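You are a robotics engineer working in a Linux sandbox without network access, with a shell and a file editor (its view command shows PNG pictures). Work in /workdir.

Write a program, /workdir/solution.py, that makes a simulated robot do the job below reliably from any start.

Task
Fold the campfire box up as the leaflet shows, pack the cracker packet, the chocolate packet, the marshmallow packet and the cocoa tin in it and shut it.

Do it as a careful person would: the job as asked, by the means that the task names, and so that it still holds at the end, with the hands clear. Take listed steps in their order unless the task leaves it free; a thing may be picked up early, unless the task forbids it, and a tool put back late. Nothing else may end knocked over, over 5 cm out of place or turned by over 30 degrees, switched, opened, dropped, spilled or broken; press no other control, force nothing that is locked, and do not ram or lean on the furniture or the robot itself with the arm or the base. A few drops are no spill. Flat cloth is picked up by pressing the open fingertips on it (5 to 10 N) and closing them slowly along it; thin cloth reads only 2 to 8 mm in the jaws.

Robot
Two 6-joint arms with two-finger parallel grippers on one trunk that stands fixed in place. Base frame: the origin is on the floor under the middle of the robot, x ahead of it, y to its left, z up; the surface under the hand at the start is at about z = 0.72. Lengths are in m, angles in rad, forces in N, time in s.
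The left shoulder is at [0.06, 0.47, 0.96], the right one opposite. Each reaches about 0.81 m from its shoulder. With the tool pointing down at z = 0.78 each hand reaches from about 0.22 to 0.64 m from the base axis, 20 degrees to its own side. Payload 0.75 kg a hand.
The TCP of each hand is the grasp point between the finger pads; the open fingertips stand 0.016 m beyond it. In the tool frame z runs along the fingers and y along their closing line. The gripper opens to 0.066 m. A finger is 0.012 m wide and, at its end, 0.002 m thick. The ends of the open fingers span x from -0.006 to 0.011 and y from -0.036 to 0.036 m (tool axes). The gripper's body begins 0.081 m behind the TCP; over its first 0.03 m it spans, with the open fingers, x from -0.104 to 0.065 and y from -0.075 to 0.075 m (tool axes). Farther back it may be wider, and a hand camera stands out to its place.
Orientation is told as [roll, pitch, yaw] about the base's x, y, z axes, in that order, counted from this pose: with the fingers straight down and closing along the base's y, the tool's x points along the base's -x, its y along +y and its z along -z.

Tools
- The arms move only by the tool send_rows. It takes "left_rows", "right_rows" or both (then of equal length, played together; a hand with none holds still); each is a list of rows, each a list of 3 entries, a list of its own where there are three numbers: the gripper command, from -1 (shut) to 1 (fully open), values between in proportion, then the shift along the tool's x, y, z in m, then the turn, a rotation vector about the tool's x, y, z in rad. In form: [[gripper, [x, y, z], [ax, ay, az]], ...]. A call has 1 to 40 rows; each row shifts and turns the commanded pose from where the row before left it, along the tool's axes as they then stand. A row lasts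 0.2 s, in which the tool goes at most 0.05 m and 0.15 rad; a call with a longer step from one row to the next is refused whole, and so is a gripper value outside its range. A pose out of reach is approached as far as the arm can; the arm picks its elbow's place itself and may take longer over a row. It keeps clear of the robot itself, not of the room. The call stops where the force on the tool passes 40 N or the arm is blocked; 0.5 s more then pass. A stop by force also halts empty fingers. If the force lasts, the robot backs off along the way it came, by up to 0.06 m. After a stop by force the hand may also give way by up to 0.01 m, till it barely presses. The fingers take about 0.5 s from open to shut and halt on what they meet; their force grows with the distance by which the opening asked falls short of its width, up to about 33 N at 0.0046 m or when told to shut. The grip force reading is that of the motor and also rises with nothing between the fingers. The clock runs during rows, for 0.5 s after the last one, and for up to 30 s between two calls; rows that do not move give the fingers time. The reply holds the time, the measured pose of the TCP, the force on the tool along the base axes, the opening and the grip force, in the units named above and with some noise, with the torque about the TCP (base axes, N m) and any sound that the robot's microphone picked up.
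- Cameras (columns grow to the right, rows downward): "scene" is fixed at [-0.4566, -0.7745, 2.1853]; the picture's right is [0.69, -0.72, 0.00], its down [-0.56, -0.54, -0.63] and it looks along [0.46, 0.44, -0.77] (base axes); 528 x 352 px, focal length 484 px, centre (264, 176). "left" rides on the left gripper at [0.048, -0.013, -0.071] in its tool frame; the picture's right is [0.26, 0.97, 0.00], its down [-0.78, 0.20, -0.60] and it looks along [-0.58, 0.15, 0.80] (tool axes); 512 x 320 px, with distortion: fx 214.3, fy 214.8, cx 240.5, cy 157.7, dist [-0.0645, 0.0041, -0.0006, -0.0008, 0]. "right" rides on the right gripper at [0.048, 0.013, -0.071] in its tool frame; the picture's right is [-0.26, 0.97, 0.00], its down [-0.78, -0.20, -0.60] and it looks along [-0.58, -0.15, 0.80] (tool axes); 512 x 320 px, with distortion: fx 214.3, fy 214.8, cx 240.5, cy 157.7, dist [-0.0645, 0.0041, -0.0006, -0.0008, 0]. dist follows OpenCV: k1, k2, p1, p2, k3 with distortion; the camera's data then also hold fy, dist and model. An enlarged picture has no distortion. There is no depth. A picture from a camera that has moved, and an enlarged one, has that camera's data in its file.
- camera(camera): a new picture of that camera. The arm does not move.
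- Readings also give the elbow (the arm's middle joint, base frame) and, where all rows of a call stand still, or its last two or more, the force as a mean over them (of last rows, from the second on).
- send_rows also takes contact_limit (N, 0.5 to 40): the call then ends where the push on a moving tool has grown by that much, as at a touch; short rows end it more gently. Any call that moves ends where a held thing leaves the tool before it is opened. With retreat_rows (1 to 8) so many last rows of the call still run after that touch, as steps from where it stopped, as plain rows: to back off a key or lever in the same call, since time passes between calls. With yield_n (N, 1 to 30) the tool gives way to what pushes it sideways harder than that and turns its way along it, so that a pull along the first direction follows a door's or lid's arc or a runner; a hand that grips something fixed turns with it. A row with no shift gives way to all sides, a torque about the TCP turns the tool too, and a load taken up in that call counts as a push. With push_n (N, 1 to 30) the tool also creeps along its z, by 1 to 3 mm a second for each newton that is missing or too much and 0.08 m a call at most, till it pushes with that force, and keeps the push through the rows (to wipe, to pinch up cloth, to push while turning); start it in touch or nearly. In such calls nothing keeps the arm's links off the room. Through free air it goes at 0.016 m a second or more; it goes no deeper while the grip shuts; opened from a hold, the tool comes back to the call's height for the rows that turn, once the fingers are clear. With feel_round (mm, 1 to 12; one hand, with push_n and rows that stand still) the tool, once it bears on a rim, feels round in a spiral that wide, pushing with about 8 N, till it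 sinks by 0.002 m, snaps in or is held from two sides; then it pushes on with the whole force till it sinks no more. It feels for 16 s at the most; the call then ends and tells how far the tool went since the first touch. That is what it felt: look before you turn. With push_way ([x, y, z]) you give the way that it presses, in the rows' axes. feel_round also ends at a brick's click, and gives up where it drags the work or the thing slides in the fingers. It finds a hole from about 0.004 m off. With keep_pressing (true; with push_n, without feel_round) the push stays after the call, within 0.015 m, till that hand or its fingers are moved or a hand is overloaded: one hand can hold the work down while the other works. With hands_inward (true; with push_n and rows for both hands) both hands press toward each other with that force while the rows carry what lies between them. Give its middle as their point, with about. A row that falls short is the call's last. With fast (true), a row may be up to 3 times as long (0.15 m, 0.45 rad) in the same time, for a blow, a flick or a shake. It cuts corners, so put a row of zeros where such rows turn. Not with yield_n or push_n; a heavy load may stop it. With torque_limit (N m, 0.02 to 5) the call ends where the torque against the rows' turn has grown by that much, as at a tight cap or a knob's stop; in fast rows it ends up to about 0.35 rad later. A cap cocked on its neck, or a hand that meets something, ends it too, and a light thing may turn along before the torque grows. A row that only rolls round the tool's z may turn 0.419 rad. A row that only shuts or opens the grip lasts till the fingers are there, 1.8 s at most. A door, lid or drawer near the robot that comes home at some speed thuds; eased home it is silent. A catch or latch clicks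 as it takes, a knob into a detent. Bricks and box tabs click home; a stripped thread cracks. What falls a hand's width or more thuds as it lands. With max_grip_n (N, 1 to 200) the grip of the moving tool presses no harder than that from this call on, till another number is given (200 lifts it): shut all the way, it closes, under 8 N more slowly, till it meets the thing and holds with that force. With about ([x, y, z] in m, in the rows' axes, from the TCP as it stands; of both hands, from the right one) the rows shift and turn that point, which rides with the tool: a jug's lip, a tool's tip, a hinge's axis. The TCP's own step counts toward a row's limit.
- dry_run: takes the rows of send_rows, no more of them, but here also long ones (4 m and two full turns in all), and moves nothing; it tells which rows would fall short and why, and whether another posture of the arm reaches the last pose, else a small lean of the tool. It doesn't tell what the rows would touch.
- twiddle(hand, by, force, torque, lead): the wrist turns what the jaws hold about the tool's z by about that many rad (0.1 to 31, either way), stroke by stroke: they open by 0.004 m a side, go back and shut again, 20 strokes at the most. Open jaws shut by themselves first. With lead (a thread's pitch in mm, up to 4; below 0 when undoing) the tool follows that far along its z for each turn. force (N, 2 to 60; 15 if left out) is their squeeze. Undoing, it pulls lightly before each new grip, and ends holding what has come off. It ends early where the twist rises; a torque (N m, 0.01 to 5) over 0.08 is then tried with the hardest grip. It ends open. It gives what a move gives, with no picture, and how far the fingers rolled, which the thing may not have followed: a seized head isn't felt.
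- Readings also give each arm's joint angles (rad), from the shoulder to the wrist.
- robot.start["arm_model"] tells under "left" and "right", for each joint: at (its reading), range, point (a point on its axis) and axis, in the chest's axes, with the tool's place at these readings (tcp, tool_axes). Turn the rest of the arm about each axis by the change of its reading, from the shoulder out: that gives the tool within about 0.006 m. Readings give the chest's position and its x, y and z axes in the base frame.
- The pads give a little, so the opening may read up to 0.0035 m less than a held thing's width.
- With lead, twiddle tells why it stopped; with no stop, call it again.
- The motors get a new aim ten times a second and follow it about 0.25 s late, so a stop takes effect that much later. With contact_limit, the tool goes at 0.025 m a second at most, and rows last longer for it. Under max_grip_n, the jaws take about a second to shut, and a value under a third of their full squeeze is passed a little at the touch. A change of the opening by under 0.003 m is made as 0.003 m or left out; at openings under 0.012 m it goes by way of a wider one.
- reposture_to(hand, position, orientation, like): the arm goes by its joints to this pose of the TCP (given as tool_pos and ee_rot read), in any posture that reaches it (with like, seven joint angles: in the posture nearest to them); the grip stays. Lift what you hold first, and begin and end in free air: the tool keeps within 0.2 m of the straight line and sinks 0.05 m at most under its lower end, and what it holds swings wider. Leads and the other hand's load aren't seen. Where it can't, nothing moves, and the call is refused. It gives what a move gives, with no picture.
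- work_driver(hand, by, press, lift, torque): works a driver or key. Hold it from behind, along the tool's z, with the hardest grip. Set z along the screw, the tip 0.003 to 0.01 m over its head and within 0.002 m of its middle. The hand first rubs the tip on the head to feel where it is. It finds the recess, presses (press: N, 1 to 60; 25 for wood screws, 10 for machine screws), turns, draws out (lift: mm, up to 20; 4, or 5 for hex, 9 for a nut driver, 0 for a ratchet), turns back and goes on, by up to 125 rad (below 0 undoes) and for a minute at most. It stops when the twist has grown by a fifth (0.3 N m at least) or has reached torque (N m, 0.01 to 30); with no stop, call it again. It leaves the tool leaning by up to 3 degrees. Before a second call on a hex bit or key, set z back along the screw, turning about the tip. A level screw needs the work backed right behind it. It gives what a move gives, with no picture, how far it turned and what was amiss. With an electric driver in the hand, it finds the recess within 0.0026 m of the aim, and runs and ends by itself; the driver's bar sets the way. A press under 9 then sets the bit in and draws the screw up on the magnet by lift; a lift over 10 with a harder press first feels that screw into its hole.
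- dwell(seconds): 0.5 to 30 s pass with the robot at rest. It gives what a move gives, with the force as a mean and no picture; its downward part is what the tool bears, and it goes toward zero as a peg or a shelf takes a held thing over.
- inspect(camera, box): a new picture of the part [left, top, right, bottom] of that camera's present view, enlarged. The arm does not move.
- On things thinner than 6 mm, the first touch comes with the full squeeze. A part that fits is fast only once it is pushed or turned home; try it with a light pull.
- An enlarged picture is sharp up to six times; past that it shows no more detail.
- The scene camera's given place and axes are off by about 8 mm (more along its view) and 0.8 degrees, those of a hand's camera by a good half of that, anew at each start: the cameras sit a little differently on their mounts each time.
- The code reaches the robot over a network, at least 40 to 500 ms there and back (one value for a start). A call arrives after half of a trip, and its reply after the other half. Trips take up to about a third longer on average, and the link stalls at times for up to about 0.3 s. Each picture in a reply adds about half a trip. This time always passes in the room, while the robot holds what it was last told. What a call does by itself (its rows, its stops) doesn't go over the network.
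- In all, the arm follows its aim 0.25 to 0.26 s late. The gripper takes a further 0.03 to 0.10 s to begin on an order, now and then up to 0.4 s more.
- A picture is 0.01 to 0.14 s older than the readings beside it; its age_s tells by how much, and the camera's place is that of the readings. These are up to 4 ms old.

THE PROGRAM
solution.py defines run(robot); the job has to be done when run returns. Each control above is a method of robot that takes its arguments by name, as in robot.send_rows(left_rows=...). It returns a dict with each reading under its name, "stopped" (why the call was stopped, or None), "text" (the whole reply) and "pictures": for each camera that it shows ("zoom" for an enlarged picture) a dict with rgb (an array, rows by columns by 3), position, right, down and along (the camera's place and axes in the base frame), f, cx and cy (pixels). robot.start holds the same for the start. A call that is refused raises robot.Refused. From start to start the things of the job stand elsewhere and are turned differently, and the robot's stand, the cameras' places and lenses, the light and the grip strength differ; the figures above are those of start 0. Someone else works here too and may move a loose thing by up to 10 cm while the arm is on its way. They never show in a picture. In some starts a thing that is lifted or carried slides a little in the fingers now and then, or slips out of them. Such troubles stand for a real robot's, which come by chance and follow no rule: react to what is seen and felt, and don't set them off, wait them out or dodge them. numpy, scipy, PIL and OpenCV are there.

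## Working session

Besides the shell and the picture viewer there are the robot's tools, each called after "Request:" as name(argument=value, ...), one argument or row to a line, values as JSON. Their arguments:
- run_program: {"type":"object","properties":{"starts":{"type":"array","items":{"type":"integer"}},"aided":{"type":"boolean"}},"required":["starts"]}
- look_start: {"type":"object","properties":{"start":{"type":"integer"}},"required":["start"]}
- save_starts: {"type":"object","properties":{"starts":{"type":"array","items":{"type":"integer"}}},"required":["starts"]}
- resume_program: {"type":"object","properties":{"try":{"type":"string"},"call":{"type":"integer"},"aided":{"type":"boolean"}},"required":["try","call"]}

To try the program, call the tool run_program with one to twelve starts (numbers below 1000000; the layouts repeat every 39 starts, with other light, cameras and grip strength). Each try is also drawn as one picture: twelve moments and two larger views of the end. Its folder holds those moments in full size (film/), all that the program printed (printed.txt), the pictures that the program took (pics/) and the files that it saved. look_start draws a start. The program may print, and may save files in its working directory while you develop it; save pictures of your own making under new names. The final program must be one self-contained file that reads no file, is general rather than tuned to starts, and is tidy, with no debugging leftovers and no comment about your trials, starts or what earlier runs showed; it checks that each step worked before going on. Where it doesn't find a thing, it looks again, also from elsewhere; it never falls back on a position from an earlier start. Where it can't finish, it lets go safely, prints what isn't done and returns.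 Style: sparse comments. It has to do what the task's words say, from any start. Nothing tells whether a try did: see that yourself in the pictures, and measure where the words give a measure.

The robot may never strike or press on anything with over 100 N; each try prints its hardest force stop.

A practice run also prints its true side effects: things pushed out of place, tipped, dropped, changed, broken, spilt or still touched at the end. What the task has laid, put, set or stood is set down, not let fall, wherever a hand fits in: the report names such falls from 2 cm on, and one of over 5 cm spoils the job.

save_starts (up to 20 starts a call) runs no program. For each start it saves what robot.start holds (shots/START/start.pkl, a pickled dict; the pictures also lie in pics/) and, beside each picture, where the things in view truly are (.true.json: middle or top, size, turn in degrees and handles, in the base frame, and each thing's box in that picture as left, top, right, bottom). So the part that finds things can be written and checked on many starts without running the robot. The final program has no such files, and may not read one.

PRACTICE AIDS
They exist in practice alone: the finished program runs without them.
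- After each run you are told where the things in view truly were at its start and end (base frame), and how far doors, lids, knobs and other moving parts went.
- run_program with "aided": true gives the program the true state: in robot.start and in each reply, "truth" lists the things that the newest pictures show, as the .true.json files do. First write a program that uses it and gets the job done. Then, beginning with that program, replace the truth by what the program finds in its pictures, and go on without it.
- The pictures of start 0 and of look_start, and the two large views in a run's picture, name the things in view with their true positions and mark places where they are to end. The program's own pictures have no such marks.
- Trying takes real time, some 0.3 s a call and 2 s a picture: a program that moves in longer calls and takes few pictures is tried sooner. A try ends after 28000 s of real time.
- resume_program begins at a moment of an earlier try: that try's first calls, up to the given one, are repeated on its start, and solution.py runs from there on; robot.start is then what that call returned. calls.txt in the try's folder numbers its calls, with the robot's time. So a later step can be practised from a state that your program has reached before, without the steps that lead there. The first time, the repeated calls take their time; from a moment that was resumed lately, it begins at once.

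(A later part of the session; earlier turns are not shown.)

```bash
cd /workdir && wc -l src/*.py && cat src/a_geo.py src/b_shapes.py src/c_view.py
```

```text
  113 src/a_geo.py
   92 src/b_shapes.py
  110 src/c_view.py
   93 src/d_fit.py
  168 src/e_world.py
  110 src/f_arm.py
  182 src/g_rig.py
  156 src/h_lever.py
  115 src/i_scout.py
  363 src/j_job.py
  189 src/k_pack.py
  135 src/m_job.py
    8 src/z_run.py
 1834 total
from contextlib import suppress
from functools import lru_cache, partial
from itertools import product

import cv2
import numpy as np
from scipy.optimize import least_squares
from scipy.spatial import cKDTree
from scipy.spatial.transform import Rotation

HANDS = ('left', 'right')
TABLE = 0.72
UP = np.array([0, 0, 1.0])
DOWN_AXES = np.diag([-1.0, 1, -1])
TIP, TIP_X = 0.016, 0.0039
rad = np.radians


class Failed(Exception):
    pass


def rv(v):
    return cv2.Rodrigues(np.asarray(v, float))[0]


def rotvec(R):
    return Rotation.from_matrix(R).as_rotvec()


def ry(a):
    c, s = np.cos(a), np.sin(a)
    return np.array([[c, 0, s], [0, 1, 0], [-s, 0, c]])


def rz(a):
    c, s = np.cos(a), np.sin(a)
    return np.array([[c, -s, 0], [s, c, 0], [0, 0, 1]])


def cs(degrees):
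    return np.cos(rad(degrees)), np.sin(rad(degrees))


def unit(v):
    v = np.asarray(v, float)
    return v / (np.linalg.norm(v, axis=-1, keepdims=True) + 1e-12)


def wrap(a):
    return (a + np.pi) % (2 * np.pi) - np.pi


def frame(z, x):
    z = unit(z)
    x = unit(np.asarray(x, float) - z * (z @ x))
    return np.stack([x, np.cross(z, x), z], 1)


UPPER, CRANK, FORE, HAND = 0.3, 0.0596, 0.3, 0.1997 + TIP
LOW = np.array([-3.05, -1.81, 0.035, -3.05, -1.83, -3.05])
HIGH = np.array([3.05, 1.22, 3.1, 3.05, 2.19, 3.05])
STIFFNESS = np.array([65, 210, 300, 45, 60, 30.0])
FLEX = np.array([0, 0.002, 0.003, 0.035, 0.03, 0])


class Kin:
    """Poses are those of the point between the fingertips."""

    def __init__(self, shoulder):
        self.S = np.array(shoulder, float)

    def chain(self, q):
        A0 = rz(q[0])
        A1 = A0 @ ry(q[1])
        A2 = A1 @ ry(q[2])
        A3 = A2 @ rz(q[3])
        R = A3 @ ry(q[4]) @ rz(q[5])
        elbow = self.S + A1 @ [CRANK, 0, UPPER]
        wrist = elbow + A2[:, 2] * FORE
        return (wrist + R[:, 2] * HAND, R, np.array([self.S, self.S, elbow, wrist, wrist, wrist]),
                np.array([UP, A0[:, 1], A0[:, 1], A2[:, 2], A3[:, 1], R[:, 2]]))

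    def fk(self, q):
        return self.chain(q)[:2]

    def levers(self, q):
        """The tip's motion per joint, and each joint's lever to the hand's weight."""
        p, R, points, axes = self.chain(q)
        return np.cross(axes, p - points), -np.cross(axes, p - 0.136 * R[:, 2] - points)[:, 2]

    def true(self, q, error):
        """The middle of the fingertips' ends, given the arm's six joint offsets and the shift of its shoulder."""
        p, R = self.fk(q + error[:6] + FLEX * self.levers(q)[1])
        return p + error[6:9] + TIP_X * R[:, 0], R

    def solve(self, p, R, error, near=None):
        q = self.ik(p - error[6:9] - TIP_X * R[:, 0], R, near)
        return q - error[:6] - FLEX * self.levers(q)[1]

    def ik(self, p, R, near=None):
        w = p - R[:, 2] * HAND - self.S
        u, k = np.hypot(UPPER, CRANK), np.arctan2(CRANK, UPPER)
        e = np.arccos(np.clip((w @ w - u * u - FORE ** 2) / (2 * u * FORE), -1, 1))
        q0, q2 = np.arctan2(w[1], w[0]), e + k
        q1 = np.arctan2(np.hypot(w[0], w[1]), w[2]) - np.arctan2(FORE * np.sin(e), u + FORE * np.cos(e)) - k
        M = (rz(q0) @ ry(q1 + q2)).T @ R
        q = np.array([q0, q1, q2, np.arctan2(M[1, 2], M[0, 2]), np.arccos(np.clip(M[2, 2], -1, 1)),
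                      np.arctan2(M[2, 1], -M[2, 0])])
        if near is None:
            return q
        flipped = np.r_[q[:3], q[3] + np.pi, -q[4], q[5] + np.pi]
        return min((near + wrap(c - near) for c in (q, flipped)), key=lambda c: np.abs(c - near).sum())
CARD = 0.003


class Solid:
    """A convex prism, given by its outline in mm, with points along its edges."""

    def __init__(self, outline, height, step=0.006):
        v = np.array(outline, float) / 1000
        if np.sum(v[:, 0] * np.roll(v[:, 1], -1) - v[:, 1] * np.roll(v[:, 0], -1)) < 0:
            v = v[::-1]
        e = np.roll(v, -1, 0) - v
        self.outline, self.height = v, height
        out = np.c_[unit(e)[:, ::-1] * [1, -1], np.zeros(len(v))]
        self.normals = np.vstack([out, UP, -UP])
        self.offsets = np.r_[(out[:, :2] * v).sum(1), height, 0]
        rows = []
        for i in range(len(v)):
            a, b = np.r_[v[i], 0], np.r_[v[i] + e[i], 0]
            edges = [(a + UP * height, b + UP * height, out[i], UP), (a, b, out[i], -UP)]
            if height > 2 * CARD:
                edges.append((a, a + UP * height, out[i], out[i - 1]))
            for p, q, m, n in edges:
                count = max(1, round(np.linalg.norm(q - p) / step))
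                rows += [(p + (q - p) * (k + 0.5) / count, unit(q - p), m, n) for k in range(count)]
        self.points, self.tangents, self.face1, self.face2 = np.array(rows).transpose(1, 0, 2)

    def rim(self, eye):
        sight = eye - self.points
        return (sight * self.face1).sum(1) * (sight * self.face2).sum(1) < 0

    def hit(self, eye, rays, within):
        rate = rays @ self.normals.T
        t = (self.offsets - self.normals @ eye) / np.where(rate == 0, 1e-12, rate)
        return np.where(rate < 0, t, 0).max(1).clip(0) < np.where(rate >= 0, t, within).min(1)


def both(half):
    return half + [(-x, y) for x, y in half[::-1]]


def make_panels():
    """name: (solid, parent, point on the crease, way from the crease to the free edge), flat, lid toward +y."""
    table = {
        'base': (both([(91.5, -86.7), (91.5, 86.6)]), None, (0, 0), (0, 0)),
        'front': (both([(93.5, -136.6), (93.5, -86.7)]), 'base', (0, -86.7), (0, -1)),
        'top': (both([(89.5, -143.4), (89.5, -136.6)]), 'front', (0, -136.6), (0, -1)),
        'inner': (both([(86.5, -191), (89.5, -143.4)]), 'top', (0, -143.4), (0, -1)),
        'back': (both([(91.7, 86.6), (91.7, 136.6)]), 'base', (0, 86.6), (0, 1)),
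        'lid': (both([(87, 136.6), (87, 299.5)]), 'back', (0, 136.6), (0, 1)),
        'flap': (both([(82.5, 299.5), (70.5, 341.5)]), 'lid', (0, 299.5), (0, 1)),
    }
    wing = [(87, 143.5), (93, 146), (103, 151.5), (112, 161), (120, 174), (129, 189), (129, 277), (87, 293)]
    for s in (-1, 1):
        for name, outline, parent, crease, way in (
                ('side', [(91.5, -83.3), (141.7, -83.3), (141.7, 83.3), (91.5, 83.3)], 'base', (91.5, 0), (s, 0)),
                ('front ear', [(95, -83.3), (140.3, -83.3), (140.3, -122.5), (130, -142.5), (95, -142.5)],
                 ('side', s), (0, -83.3), (0, -1)),
                ('back ear', [(95, 83.3), (140.3, 83.3), (140.3, 121.5), (130, 141), (95, 141)],
                 ('side', s), (0, 83.3), (0, 1)),
                ('wing', wing, 'lid', (87, 0), (s, 0)),
                ('tab', [(34, -191), (67, -191), (67, -194), (34, -194)], 'inner', (0, 0), (0, 0))):
            table[name, s] = ([(s * x, y) for x, y in outline], parent, (s * crease[0], crease[1]), way)
    return {name: (Solid(outline, CARD), parent, np.r_[np.array(crease) / 1000, CARD / 2], np.r_[way, 0.0])
            for name, (outline, parent, crease, way) in table.items()}


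PANELS = make_panels()
CREASES = [name for name, panel in PANELS.items() if panel[3].any()]


def pose_panels(place, angles):
    poses = {None: (np.r_[place[:2], TABLE], rz(place[2]))}
    angle = dict(zip(CREASES, angles))
    for name, (_, parent, crease, way) in PANELS.items():
        p, R = poses[parent]
        if angle.get(name):
            Q = R @ rv(np.array([way[1], -way[0], 0]) * angle[name])
            p, R = p + (R - Q) @ crease, Q
        poses[name] = p, R
    return [(PANELS[name][0], *poses[name]) for name in PANELS]


class Item:
    def __init__(self, length, width, height, round_=False):
        self.length, self.width, self.height, self.round = length / 1000, width / 1000, height / 1000, round_
        outline = ([np.multiply(cs(a), width / 2) for a in range(0, 360, 18)] if round_
                   else both([(length / 2, -width / 2), (length / 2, width / 2)]))
        self.solid = Solid(outline, self.height, 0.004)


ITEMS = {'cracker packet': Item(105, 54, 28), 'chocolate packet': Item(90, 40, 18),
         'marshmallow packet': Item(58, 52, 28), 'cocoa tin': Item(45, 45, 28, True)}
def sample(image, uv):
    flat = uv.reshape(-1, uv.shape[-2], 2).astype('f4')
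    out = cv2.remap(image, flat[..., 0], flat[..., 1], cv2.INTER_LINEAR)
    return out.reshape(uv.shape[:-1] + image.shape[2:])


def corners(box):
    return np.stack(np.meshgrid(*np.transpose(box)), -1).reshape(-1, 3)


class View:
    """A picture without distortion; hand and q tell where a hand's camera was."""

    def __init__(self, picture, gain, hand=None, q=None):
        self.hand, self.q = hand, q
        self.eye = np.array(picture['position'], float)
        self.axes = frame(picture['along'], picture['right'])
        self.f, self.centre = picture['f'], np.array([picture['cx'], picture['cy']], float)
        rgb = np.asarray(picture['rgb'], 'f4')
        if picture.get('dist') is not None:
            matrix = lambda fy: np.array([[self.f, 0, self.centre[0]], [0, fy, self.centre[1]], [0, 0, 1]])
            given = matrix(picture.get('fy', self.f))
            self.centre = self.centre + (30, 20)
            maps = cv2.initUndistortRectifyMap(given, np.array(picture['dist'], float), None, matrix(self.f),
                                               (rgb.shape[1] + 60, rgb.shape[0] + 40), cv2.CV_32FC1)
            rgb = cv2.remap(rgb, *maps, cv2.INTER_CUBIC)
        self.rgb = (cv2.GaussianBlur(rgb, (0, 0), 0.7) * gain).clip(0, 255 * gain.min()).astype('f4')

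    def mask(self, bodies, camera):
        """Blacks out convex bodies, each given by its corners."""
        mask = np.zeros(self.rgb.shape[:2], 'u1')
        for body in bodies:
            cv2.fillConvexPoly(mask, cv2.convexHull(np.int32(self.project(body, camera).clip(-2000, 2000))), 1)
        self.rgb[mask > 0] = 0

    def pixels(self, local):
        return local[..., :2] / np.maximum(local[..., 2:], 1e-3) * self.f + self.centre

    def project(self, points, camera):
        return self.pixels((points - camera[0]) @ camera[1])

    def rays(self, uv, camera):
        return np.concatenate([(uv - self.centre) / self.f, np.ones(uv.shape[:-1] + (1,))], -1) @ camera[1].T

    def inside(self, uv, border=3):
        return ((uv > border) & (uv < np.array(self.rgb.shape[1::-1]) - border)).all(-1)


def covered(solids, eye, rays, within=np.inf):
    return np.any([np.zeros(len(rays))] + [solid.hit((eye - p) @ R, rays @ R, within) for solid, p, R in solids], 0)


def silhouette(view, camera, solids, screens):
    """Which edge points of the solids stand against the background, and their outward normals in the picture."""
    rim = np.concatenate([solid.rim((camera[0] - p) @ R) for solid, p, R in solids])
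    points = edge_points(solids)
    tangents = np.vstack([solid.tangents @ R.T for solid, _, R in solids])
    outward = np.vstack([(solid.face1 + solid.face2) @ R.T for solid, _, R in solids])
    uv = view.project(points, camera)
    along = view.project(points + tangents * 1e-3, camera) - uv
    index = np.flatnonzero(rim & view.inside(uv) & (np.linalg.norm(along, axis=1) > 0.05)
                           & ((points - camera[0]) @ camera[1][:, 2] > 0.03))
    uv, normal = uv[index], unit(along[index])[:, ::-1] * [1, -1]
    normal *= np.sign(((view.project(points[index] + outward[index] * 1e-4, camera) - uv) * normal).sum(1))[:, None]
    others = solids + [screen for screen in screens if screen[0].height > CARD]
    free = ~np.any([covered(others, camera[0], view.rays(uv + normal * d, camera)) for d in (1, 5)], 0)
    free &= ~covered(screens, camera[0], points[index] + UP * 0.002 - camera[0], 0.98)
    return index[free], normal[free]


def edge_points(solids):
    return np.vstack([solid.points @ R.T + p for solid, p, R in solids])


def finger_outline(opening):
    """Points on the fingertips' silhouettes in tool axes, the edges' directions and points within the fingers."""
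    rows = []
    for s in (-1, 1):
        half = opening * 500 - 0.4
        for a, b, count in (((8.9, 0, 0), (-1.1, 0, 0), 5), ((-1.1, 0, 0), (-10.9, 3.4, -20), 8),
                            ((8.9, 2.1, 0), (13.3, 10, -20), 8)):
            a, b, within = (np.add(v, (0, half, 0)) * (1, s, 1) / 1000 for v in (a, b, (1, 2, -8)))
            rows += [(a + (b - a) * t, unit(b - a), within) for t in np.linspace(0.2, 0.8 if count == 5 else 1, count)]
    return np.array(rows).transpose(1, 0, 2)


def find_mount(view, tip, axes, opening):
    """The camera's true place in tool axes, from where the open fingertips show, and the misfit in pixels."""
    points, tangents, within = finger_outline(opening)
    given, turn = (view.eye - tip) @ axes, axes.T @ view.axes
    bright = view.rgb.max(2)
    pixels = lambda p, m: view.project(p, (given + m[:3], turn @ rv([0, 0, m[3]])))
    m, prior = np.zeros(4), np.array([0.005, 0.005, 0.005, 0.006])
    for reach in (4, 3, 2, 2):
        uv = pixels(points, m)
        normal = unit(pixels(points + tangents * 1e-3, m) - uv)[:, ::-1] * [1, -1]
        normal *= np.sign(((uv - pixels(within, m)) * normal).sum(1))[:, None]
        if reach == 4:
            shifts = np.mgrid[-30:31, -30:31].reshape(2, -1).T[:, None]
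            level = np.log(bright + 25)
            for part in np.split(np.arange(len(uv)), 2):
                at, n = uv[part] + shifts, 3 * normal[part]
                uv[part] += shifts[(sample(level, at + n) - sample(level, at - n)).clip(-1, 0.5).mean(1).argmax()]
        steps = np.arange(-reach, reach + 0.1, 0.25)
        profile = sample(bright, uv[:, None] + steps[:, None] * normal[:, None])
        rise = profile[:, 4:] - profile[:, :-4]
        seen, clear = uv + normal * steps[rise.argmax(1) + 2][:, None], rise.max(1) > 6
        misfit = lambda m: ((pixels(points, m) - seen) * normal).sum(1)[clear]
        m = least_squares(lambda m: np.r_[misfit(m) / 0.4, m / prior], m, loss='soft_l1', x_scale=prior).x
    return given + m[:3], turn @ rv([0, 0, m[3]]), np.sqrt((np.sum(misfit(m) ** 2) + (~clear).sum()) / len(clear))
```

```bash
cd /workdir && cat src/d_fit.py src/e_world.py
```

```text
def hues(rgb):
    r, g, b = np.moveaxis(rgb + 2, -1, 0)
    return np.log(r / g), np.log(b / g), g


def looks_like(thing, rgb):
    red, blue, level = hues(rgb)
    return (level > 14) & {
        'table': lambda: (blue - red > 0.18) & (blue > -0.05),
        'box': lambda: (level > 32) & (np.abs(red - 0.24) < 0.16) & (np.abs(blue + 0.38) < 0.24),
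        'leaflet': lambda: (level > 110) & (np.abs(red) < 0.14) & (np.abs(blue + 0.05) < 0.19) & (blue - red < 0.14),
        'marshmallow packet': lambda: (level > 90) & (np.abs(red) < 0.12) & (np.abs(blue) < 0.16) & (blue - red < 0.18),
        'cracker packet': lambda: (blue < -0.68) & (np.abs(red - 0.27) < 0.2),
        'chocolate packet': lambda: (red > 0.55) & (blue > -0.4),
        'cocoa tin': lambda: (red < -0.1) & (blue < -0.12)}[thing]()


def ahead(profiles, steps):
    return np.roll(profiles, -steps, 1)


def card_edges(rgb):
    """Along each profile: how clearly card gives way to the blue table or the red floor, and whether it is one of these."""
    r, g, b = np.moveaxis(rgb + 2, -1, 0)
    hue, tan = np.stack(hues(rgb)[:2], -1), looks_like('box', rgb) & (r > 45)
    own = np.median(hue[tan], 0) if tan.sum() > 50 else np.array([0.24, -0.38])
    card = (r > 24) & (np.abs(hue - own) < np.add((0.1, 0.16), 1.5 / r[..., None])).all(-1)
    table, floor = b > 1.08 * r + 2, (hue - own > (0.19, -0.03)).all(-1) & (r > 45)
    blue, red = b - r * np.exp(own[1] - own[0]), r - g * np.exp(own[0])
    rise = sum((ahead(more, 2) - ahead(more, -2)) / (ahead(level, 5) + 30) * ahead(ground, 5)
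               for more, level, ground in ((blue, b, table), (red, g, floor)))
    return rise * ahead(card, -6), (card | table | floor) & (np.maximum(r, b) > 50)


def item_edges(rgb):
    """Along each profile: how clearly something else gives way to table or card, and whether it can be told."""
    ground, shown = looks_like('table', rgb) | looks_like('box', rgb), rgb.max(-1) > 1
    rise = np.linalg.norm(ahead(rgb, 2) - ahead(rgb, -2), axis=-1) / (rgb.max(-1) + 30)
    (red, blue, level), clear = hues(rgb), ahead(shown, 6) & ahead(shown, -7)
    shade = (blue > red + 0.04) & (level < 150) | (level < 36) & (red > 0.05) & (red < 0.55) & (blue < -0.1)
    return rise * ahead(ground | shade, 5) * ~ahead(ground, -6) * clear, clear


def fit(view, scene, mean, cov, edges, screens, noise=0.0005):
    """Moves the state, within its covariance, till the silhouette of scene(state) lies on the picture's edges.

    Returns the state, its covariance, the number of points matched and their share of those in sight."""
    value, axes = np.linalg.eigh(cov)
    root = (axes * np.sqrt(value.clip(0)))[:, value > 1e-10]
    rng = np.random.default_rng(0)
    w, spread = np.zeros(root.shape[1]), np.eye(root.shape[1])
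    for stage in range(4):
        camera, solids = scene(mean + root @ w)
        index, normal = silhouette(view, camera, solids, screens)
        if len(index) < 8:
            return mean, cov, 0, 0.0
        points = edge_points(solids)[index]
        uv = view.project(points, camera)
        J = []
        for column in root.T:
            c, s = scene(mean + root @ w + column * 1e-3)
            J.append(((view.project(edge_points(s)[index], c) - uv) * normal).sum(1) * 1e3)
        J = np.array(J).T
        sigma = np.hypot(0.5, noise * view.f / ((points - camera[0]) @ camera[1][:, 2]))
        reach = np.clip(3 * np.sqrt(((J @ spread) * J).sum(1)) + 3 * sigma + 2, 4, 60)
        steps = np.arange(-int(reach.max()) - 4, int(reach.max()) + 4.1, 0.5)
        rise, known = edges(sample(view.rgb, uv[:, None] + steps[:, None] * normal[:, None]))
        before, after = ahead(rise, -1), ahead(rise, 1)
        strength = rise * (rise > before) * (rise >= after) * (np.abs(steps) < reach[:, None])
        at = steps + 0.25 * ((after - before) / (2 * rise - before - after + 1e-9)).clip(-1, 1)
        best = np.argsort(-strength, 1)[:, :3]
        peaks = np.where(np.take_along_axis(strength, best, 1) > 0.08, np.take_along_axis(at, best, 1), 1e3)
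        peaks += (J @ w)[:, None]
        weight = min(1, 25 / len(index))
        if stage < 2:
            for _ in range(7):
                draws = w + rng.standard_normal((500, len(w))) @ np.linalg.cholesky(spread + 1e-9 * np.eye(len(w))).T
                width = np.sqrt(((J @ spread) * J).sum(1) / 2 + 4 * sigma ** 2)
                off = np.abs((draws @ J.T)[..., None] - peaks).min(2) / width
                cost = 6 * weight * (off ** 2 / (1 + off ** 2)).sum(1) + 0.15 * (draws ** 2).sum(1)
                elite = draws[np.argsort(cost)[:50]]
                w, spread = elite.mean(0), 0.25 * spread + 0.75 * np.cov(elite.T)
        for scale in (6, 4, 3, 2, 2):
            target = peaks[np.arange(len(peaks)), np.abs(peaks - (J @ w)[:, None]).argmin(1)]
            off = (target - J @ w) / sigma
            trust = weight / sigma ** 2 / (1 + (off / scale) ** 2) ** 2
            posterior = np.linalg.inv(np.eye(len(w)) + J.T * trust @ J)
            w = posterior @ J.T @ (trust * target)
        spread = 0.15 * np.eye(len(w)) + posterior if stage == 0 else posterior
    matched = int((np.abs(off) < 2.5).sum())
    sight = (known[:, np.abs(steps) <= 4].mean(1) > 0.6) | (np.abs(off) < 2.5)
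    view.trace = uv, normal, index, off, sigma, sight  # dev
    return mean + root @ w, root @ posterior @ root.T, matched, matched / max(1, sight.sum())
class World:
    """A Kalman filter over the errors of arms and cameras, the places of things and the creases' angles."""

    def __init__(self):
        arm = [0.025, 0.007, 0.008, 0.045, 0.045, 0.04, 0.005, 0.003, 0.003, 0.006, 0.006, 0.003]
        sigmas = {'left': arm, 'right': arm, 'scene': [0.01] * 3 + [0.012] * 3, 'jitter': [0] * 6, 'box': [0] * 3}
        sigmas.update({name: [0] for name in CREASES})
        sigmas.update({name: [0] * 3 for name in ITEMS})
        ends = np.cumsum([len(s) for s in sigmas.values()])
        self.at = {name: np.arange(end - len(s), end) for (name, s), end in zip(sigmas.items(), ends)}
        self.x, self.P = np.zeros(ends[-1]), np.diag(np.concatenate(list(sigmas.values())) ** 2)
        self.kin, self.mount, self.level = {}, {}, {}
        self.table, self.leaflet, self.leaflet_score = np.array([[0.4, 0]] * 2), np.zeros((0, 3)), 0.004

    def __getitem__(self, name):
        return self.x[self.at[name]]

    def guess(self, name, value, sigma):
        i = self.at[name]
        self.x[i], self.P[i], self.P[:, i] = value, 0, 0
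        self.blur(name, sigma)

    def blur(self, name, sigma):
        self.P[self.at[name], self.at[name]] += np.square(sigma)

    def sigma(self, name):
        return np.sqrt(self.P[self.at[name], self.at[name]])

    def angle(self, crease):
        return float(np.degrees(self[crease][0]))

    def expect(self, crease, degrees, sigma=5):
        self.guess(crease, rad(degrees), rad(sigma))

    def suppose(self, creases, angles, sigma, drift=0.0):
        self.blur('box', np.multiply([1, 1, 4], drift))
        for crease, angle in zip(creases, angles):
            self.expect(crease, angle, sigma)

    def point(self, x, y, z=0):
        return np.r_[self['box'][:2], TABLE] + self.way(x, y, z) / 1000

    def way(self, x, y, z=0):
        return rz(self['box'][2]) @ [x, y, z]

    def camera(self, view, x=None):
        x = self.x if x is None else x
        error, jitter = x[self.at[view.hand or 'scene']], x[self.at['jitter']]
        if view.hand is None:
            return view.eye + error[:3], rv(error[3:]) @ view.axes
        p, R = self.kin[view.hand].true(view.q, error)
        Q = R @ rv(error[9:] + jitter[3:])
        offset, turn = self.mount[view.hand]
        return p - TIP_X * R[:, 0] + jitter[:3] + Q @ offset, Q @ turn

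    def solids(self, thing, x=None):
        x = self.x if x is None else x
        place = x[self.at[thing]]
        if thing == 'box':
            return pose_panels(place, [x[self.at[name][0]] for name in CREASES])
        return [(ITEMS[thing].solid, np.r_[place[:2], TABLE + self.level.get(thing, 0)], rz(place[2]))]

    def match(self, view, thing):
        """The state that this view suggests, its covariance, the points matched and their share."""
        self.guess('jitter', 0, [0.0004] * 3 + [0.002] * 3 if view.hand else 0)
        names = [view.hand or 'scene', 'jitter', thing] + (CREASES if thing == 'box' else [])
        i = np.concatenate([self.at[name] for name in names])
        i = i[self.P[i, i] > 1e-12]

        def scene(part):
            x = self.x.copy()
            x[i] = part
            return self.camera(view, x), self.solids(thing, x)

        before = self.P[np.ix_(i, i)]
        screens = [solid for other in ('box', *self.level) if thing not in ('box', other) for solid in self.solids(other)]
        mean, cov, count, share = fit(view, scene, self.x[i], before, card_edges if thing == 'box' else item_edges, screens)
        gain = np.linalg.solve(before + 1e-14 * np.eye(len(i)), self.P[i]).T
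        return self.x + gain @ (mean - self.x[i]), self.P - gain @ (before - cov) @ gain.T, count, share

    def choose(self, view, thing, suppositions, least=0.75):
        """Keeps the supposition that the view bears out best, if it bears out any."""
        kept, tries = (self.x, self.P), []
        for suppose in suppositions:
            self.x, self.P = kept[0].copy(), kept[1].copy()
            suppose()
            tries.append(self.match(view, thing))
        x, P, count, share = max(tries, key=lambda t: t[2] * t[3] ** 2)
        good = count >= 20 and share > least
        self.x, self.P = (x, (P + P.T) / 2) if good else kept
        return good

    def see(self, view, thing='box'):
        return self.choose(view, thing, [lambda: None])

    def follow(self, view, drift, creases=(), states=((),), sigma=6, least=0.8):
        """Finds the box again after it may have slid, with these creases near one of these states."""
        return any(self.choose(view, 'box', [partial(self.suppose, creases, state, sigma, spread) for state in states], least)
                   for spread in (drift, 3 * drift))

    def plan_view(self, view, height=0.0):
        """The picture laid onto a level plane over the table, cell by cell of GRID."""
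        camera = self.camera(view)
        cells = np.dstack([GRID, np.full(GRID.shape[:2], TABLE + height)])
        return sample(view.rgb, view.project(cells, camera))

    def find(self, view, thing):
        """Searches the whole table; a thing that lies on the card is taken to be that much higher."""
        blue = looks_like('table', self.plan_view(view)).astype('u1')
        seen = GRID[cv2.morphologyEx(blue, cv2.MORPH_OPEN, np.ones((7, 7), 'u1')) > 0]
        self.table = np.array([np.vstack([seen, self.table]).min(0), np.vstack([seen, self.table]).max(0)])
        return self.find_box(view) if thing == 'box' else self.find_leaflet(view) if thing == 'leaflet' else self.find_item(view, thing)

    def find_box(self, view):
        sight, angles = np.array([0.4, 0, TABLE]) - self.camera(view)[0], [self[name][0] for name in CREASES]

        def outlines(yaw):
            panels = [solid.outline @ R[:, :2].T + p for solid, p, R in pose_panels(np.array([0, 0, yaw]), angles)]
            return [panel[:, :2] - (panel[:, 2:] - TABLE) * sight[:2] / sight[2] for panel in panels]

        plan = self.plan_view(view)
        found = scan(looks_like('box', plan) * 1.0 - looks_like('table', plan), outlines, range(0, 360, 3), 100)
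        best = found[0][1]
        turned = next(place for _, place in found if np.cos(place[2] - best[2]) < 0)
        return self.choose(view, 'box', [lambda p=p, k=k: self.guess('box', p, np.multiply([0.03, 0.03, 0.08], k))
                                         for p, k in ((best, 0.4), (best, 1), (turned, 0.4))])

    def find_item(self, view, name):
        item, plan = ITEMS[name], self.plan_view(view, ITEMS[name].height)
        within = ((GRID > self.table[0] - 0.02) & (GRID < self.table[1] + 0.02)).all(-1)
        own = cv2.morphologyEx(looks_like(name, plan).astype('u1'), cv2.MORPH_CLOSE, np.ones((3, 3), 'u1')) * within
        ground = (looks_like('table', plan) | looks_like('box', plan)) * (1 - own) * (cv2.blur(own * 1.0, (7, 7)) > 0.1)
        score, place = scan(own - 0.3 * ground, lambda yaw: [item.solid.outline @ rz(yaw)[:2, :2].T],
                            range(0, 1 if item.round else 180, 10), 22)[0]
        top = item.solid.points * (0.8, 0.8, 0) @ rz(place[2]).T + np.r_[place[:2], TABLE + item.height]
        if score < 0.45 * item.length * item.width or sample(view.rgb, view.project(top, self.camera(view))).any(1).mean() < 0.65:
            return False
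        self.level[name] = CARD * covered(self.solids('box'), np.r_[place[:2], 1], -UP[None])[0]
        turns, spread = (0, np.pi / 2)[:1 + (0 < item.length - item.width < 0.01)], [0.008, 0.008, 0.2 * (not item.round)]
        return self.choose(view, name, [lambda t=t: self.guess(name, place + (0, 0, t), spread) for t in turns], 0.6)

    def find_leaflet(self, view):
        """The leaflet leans back from the line where it meets the table."""
        plan, foot = self.plan_view(view), np.array(both([(0.213, 0), (0.213, 0.024)]))[:, ::-1]
        score, place = scan(looks_like('leaflet', plan) * 1.0 - looks_like('table', plan), lambda yaw: [foot @ rz(yaw)[:2, :2].T],
                            range(-26, 27, 2), 64, 0.5, (np.abs(GRID - (0.66, 0)) < (0.15, 0.28)).all(-1))[0]
        if score > self.leaflet_score:
            y, z = np.mgrid[-0.22:0.221:0.02, 0.01:0.275:0.02].reshape(2, -1)
            points = np.vstack([np.c_[0.15 * z, y, z], np.c_[0.7 * z, y, 0 * z]])
            self.leaflet, self.leaflet_score = points @ rz(place[2]).T + np.r_[place[:2], TABLE], score
        return score > 0.008


def scan(evidence, outlines, yaws, size, surround=1.5, where=True):
    """For each yaw, the score and the place where the outlines cover most evidence and have least round them."""
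    evidence, found = np.pad(evidence.astype('f4'), size), []
    for yaw in rad(yaws):
        shape = np.zeros((2 * size + 1,) * 2, 'u1')
        for outline in outlines(yaw):
            cv2.fillConvexPoly(shape, np.int32((outline / CELL + size + 0.5)[:, ::-1]), 1)
        ring = cv2.dilate(shape, np.ones((9, 9), 'u1')) - shape
        score = cv2.matchTemplate(evidence, (shape - surround * ring).astype('f4'), cv2.TM_CCORR) * where
        found.append((score.max() * CELL ** 2, np.r_[GRID[np.unravel_index(score.argmax(), score.shape)], yaw]))
    return sorted(found, key=lambda f: -f[0])


CELL = 0.004
GRID = np.mgrid[0.1:0.92:CELL, -0.72:0.72:CELL].transpose(1, 2, 0)
```

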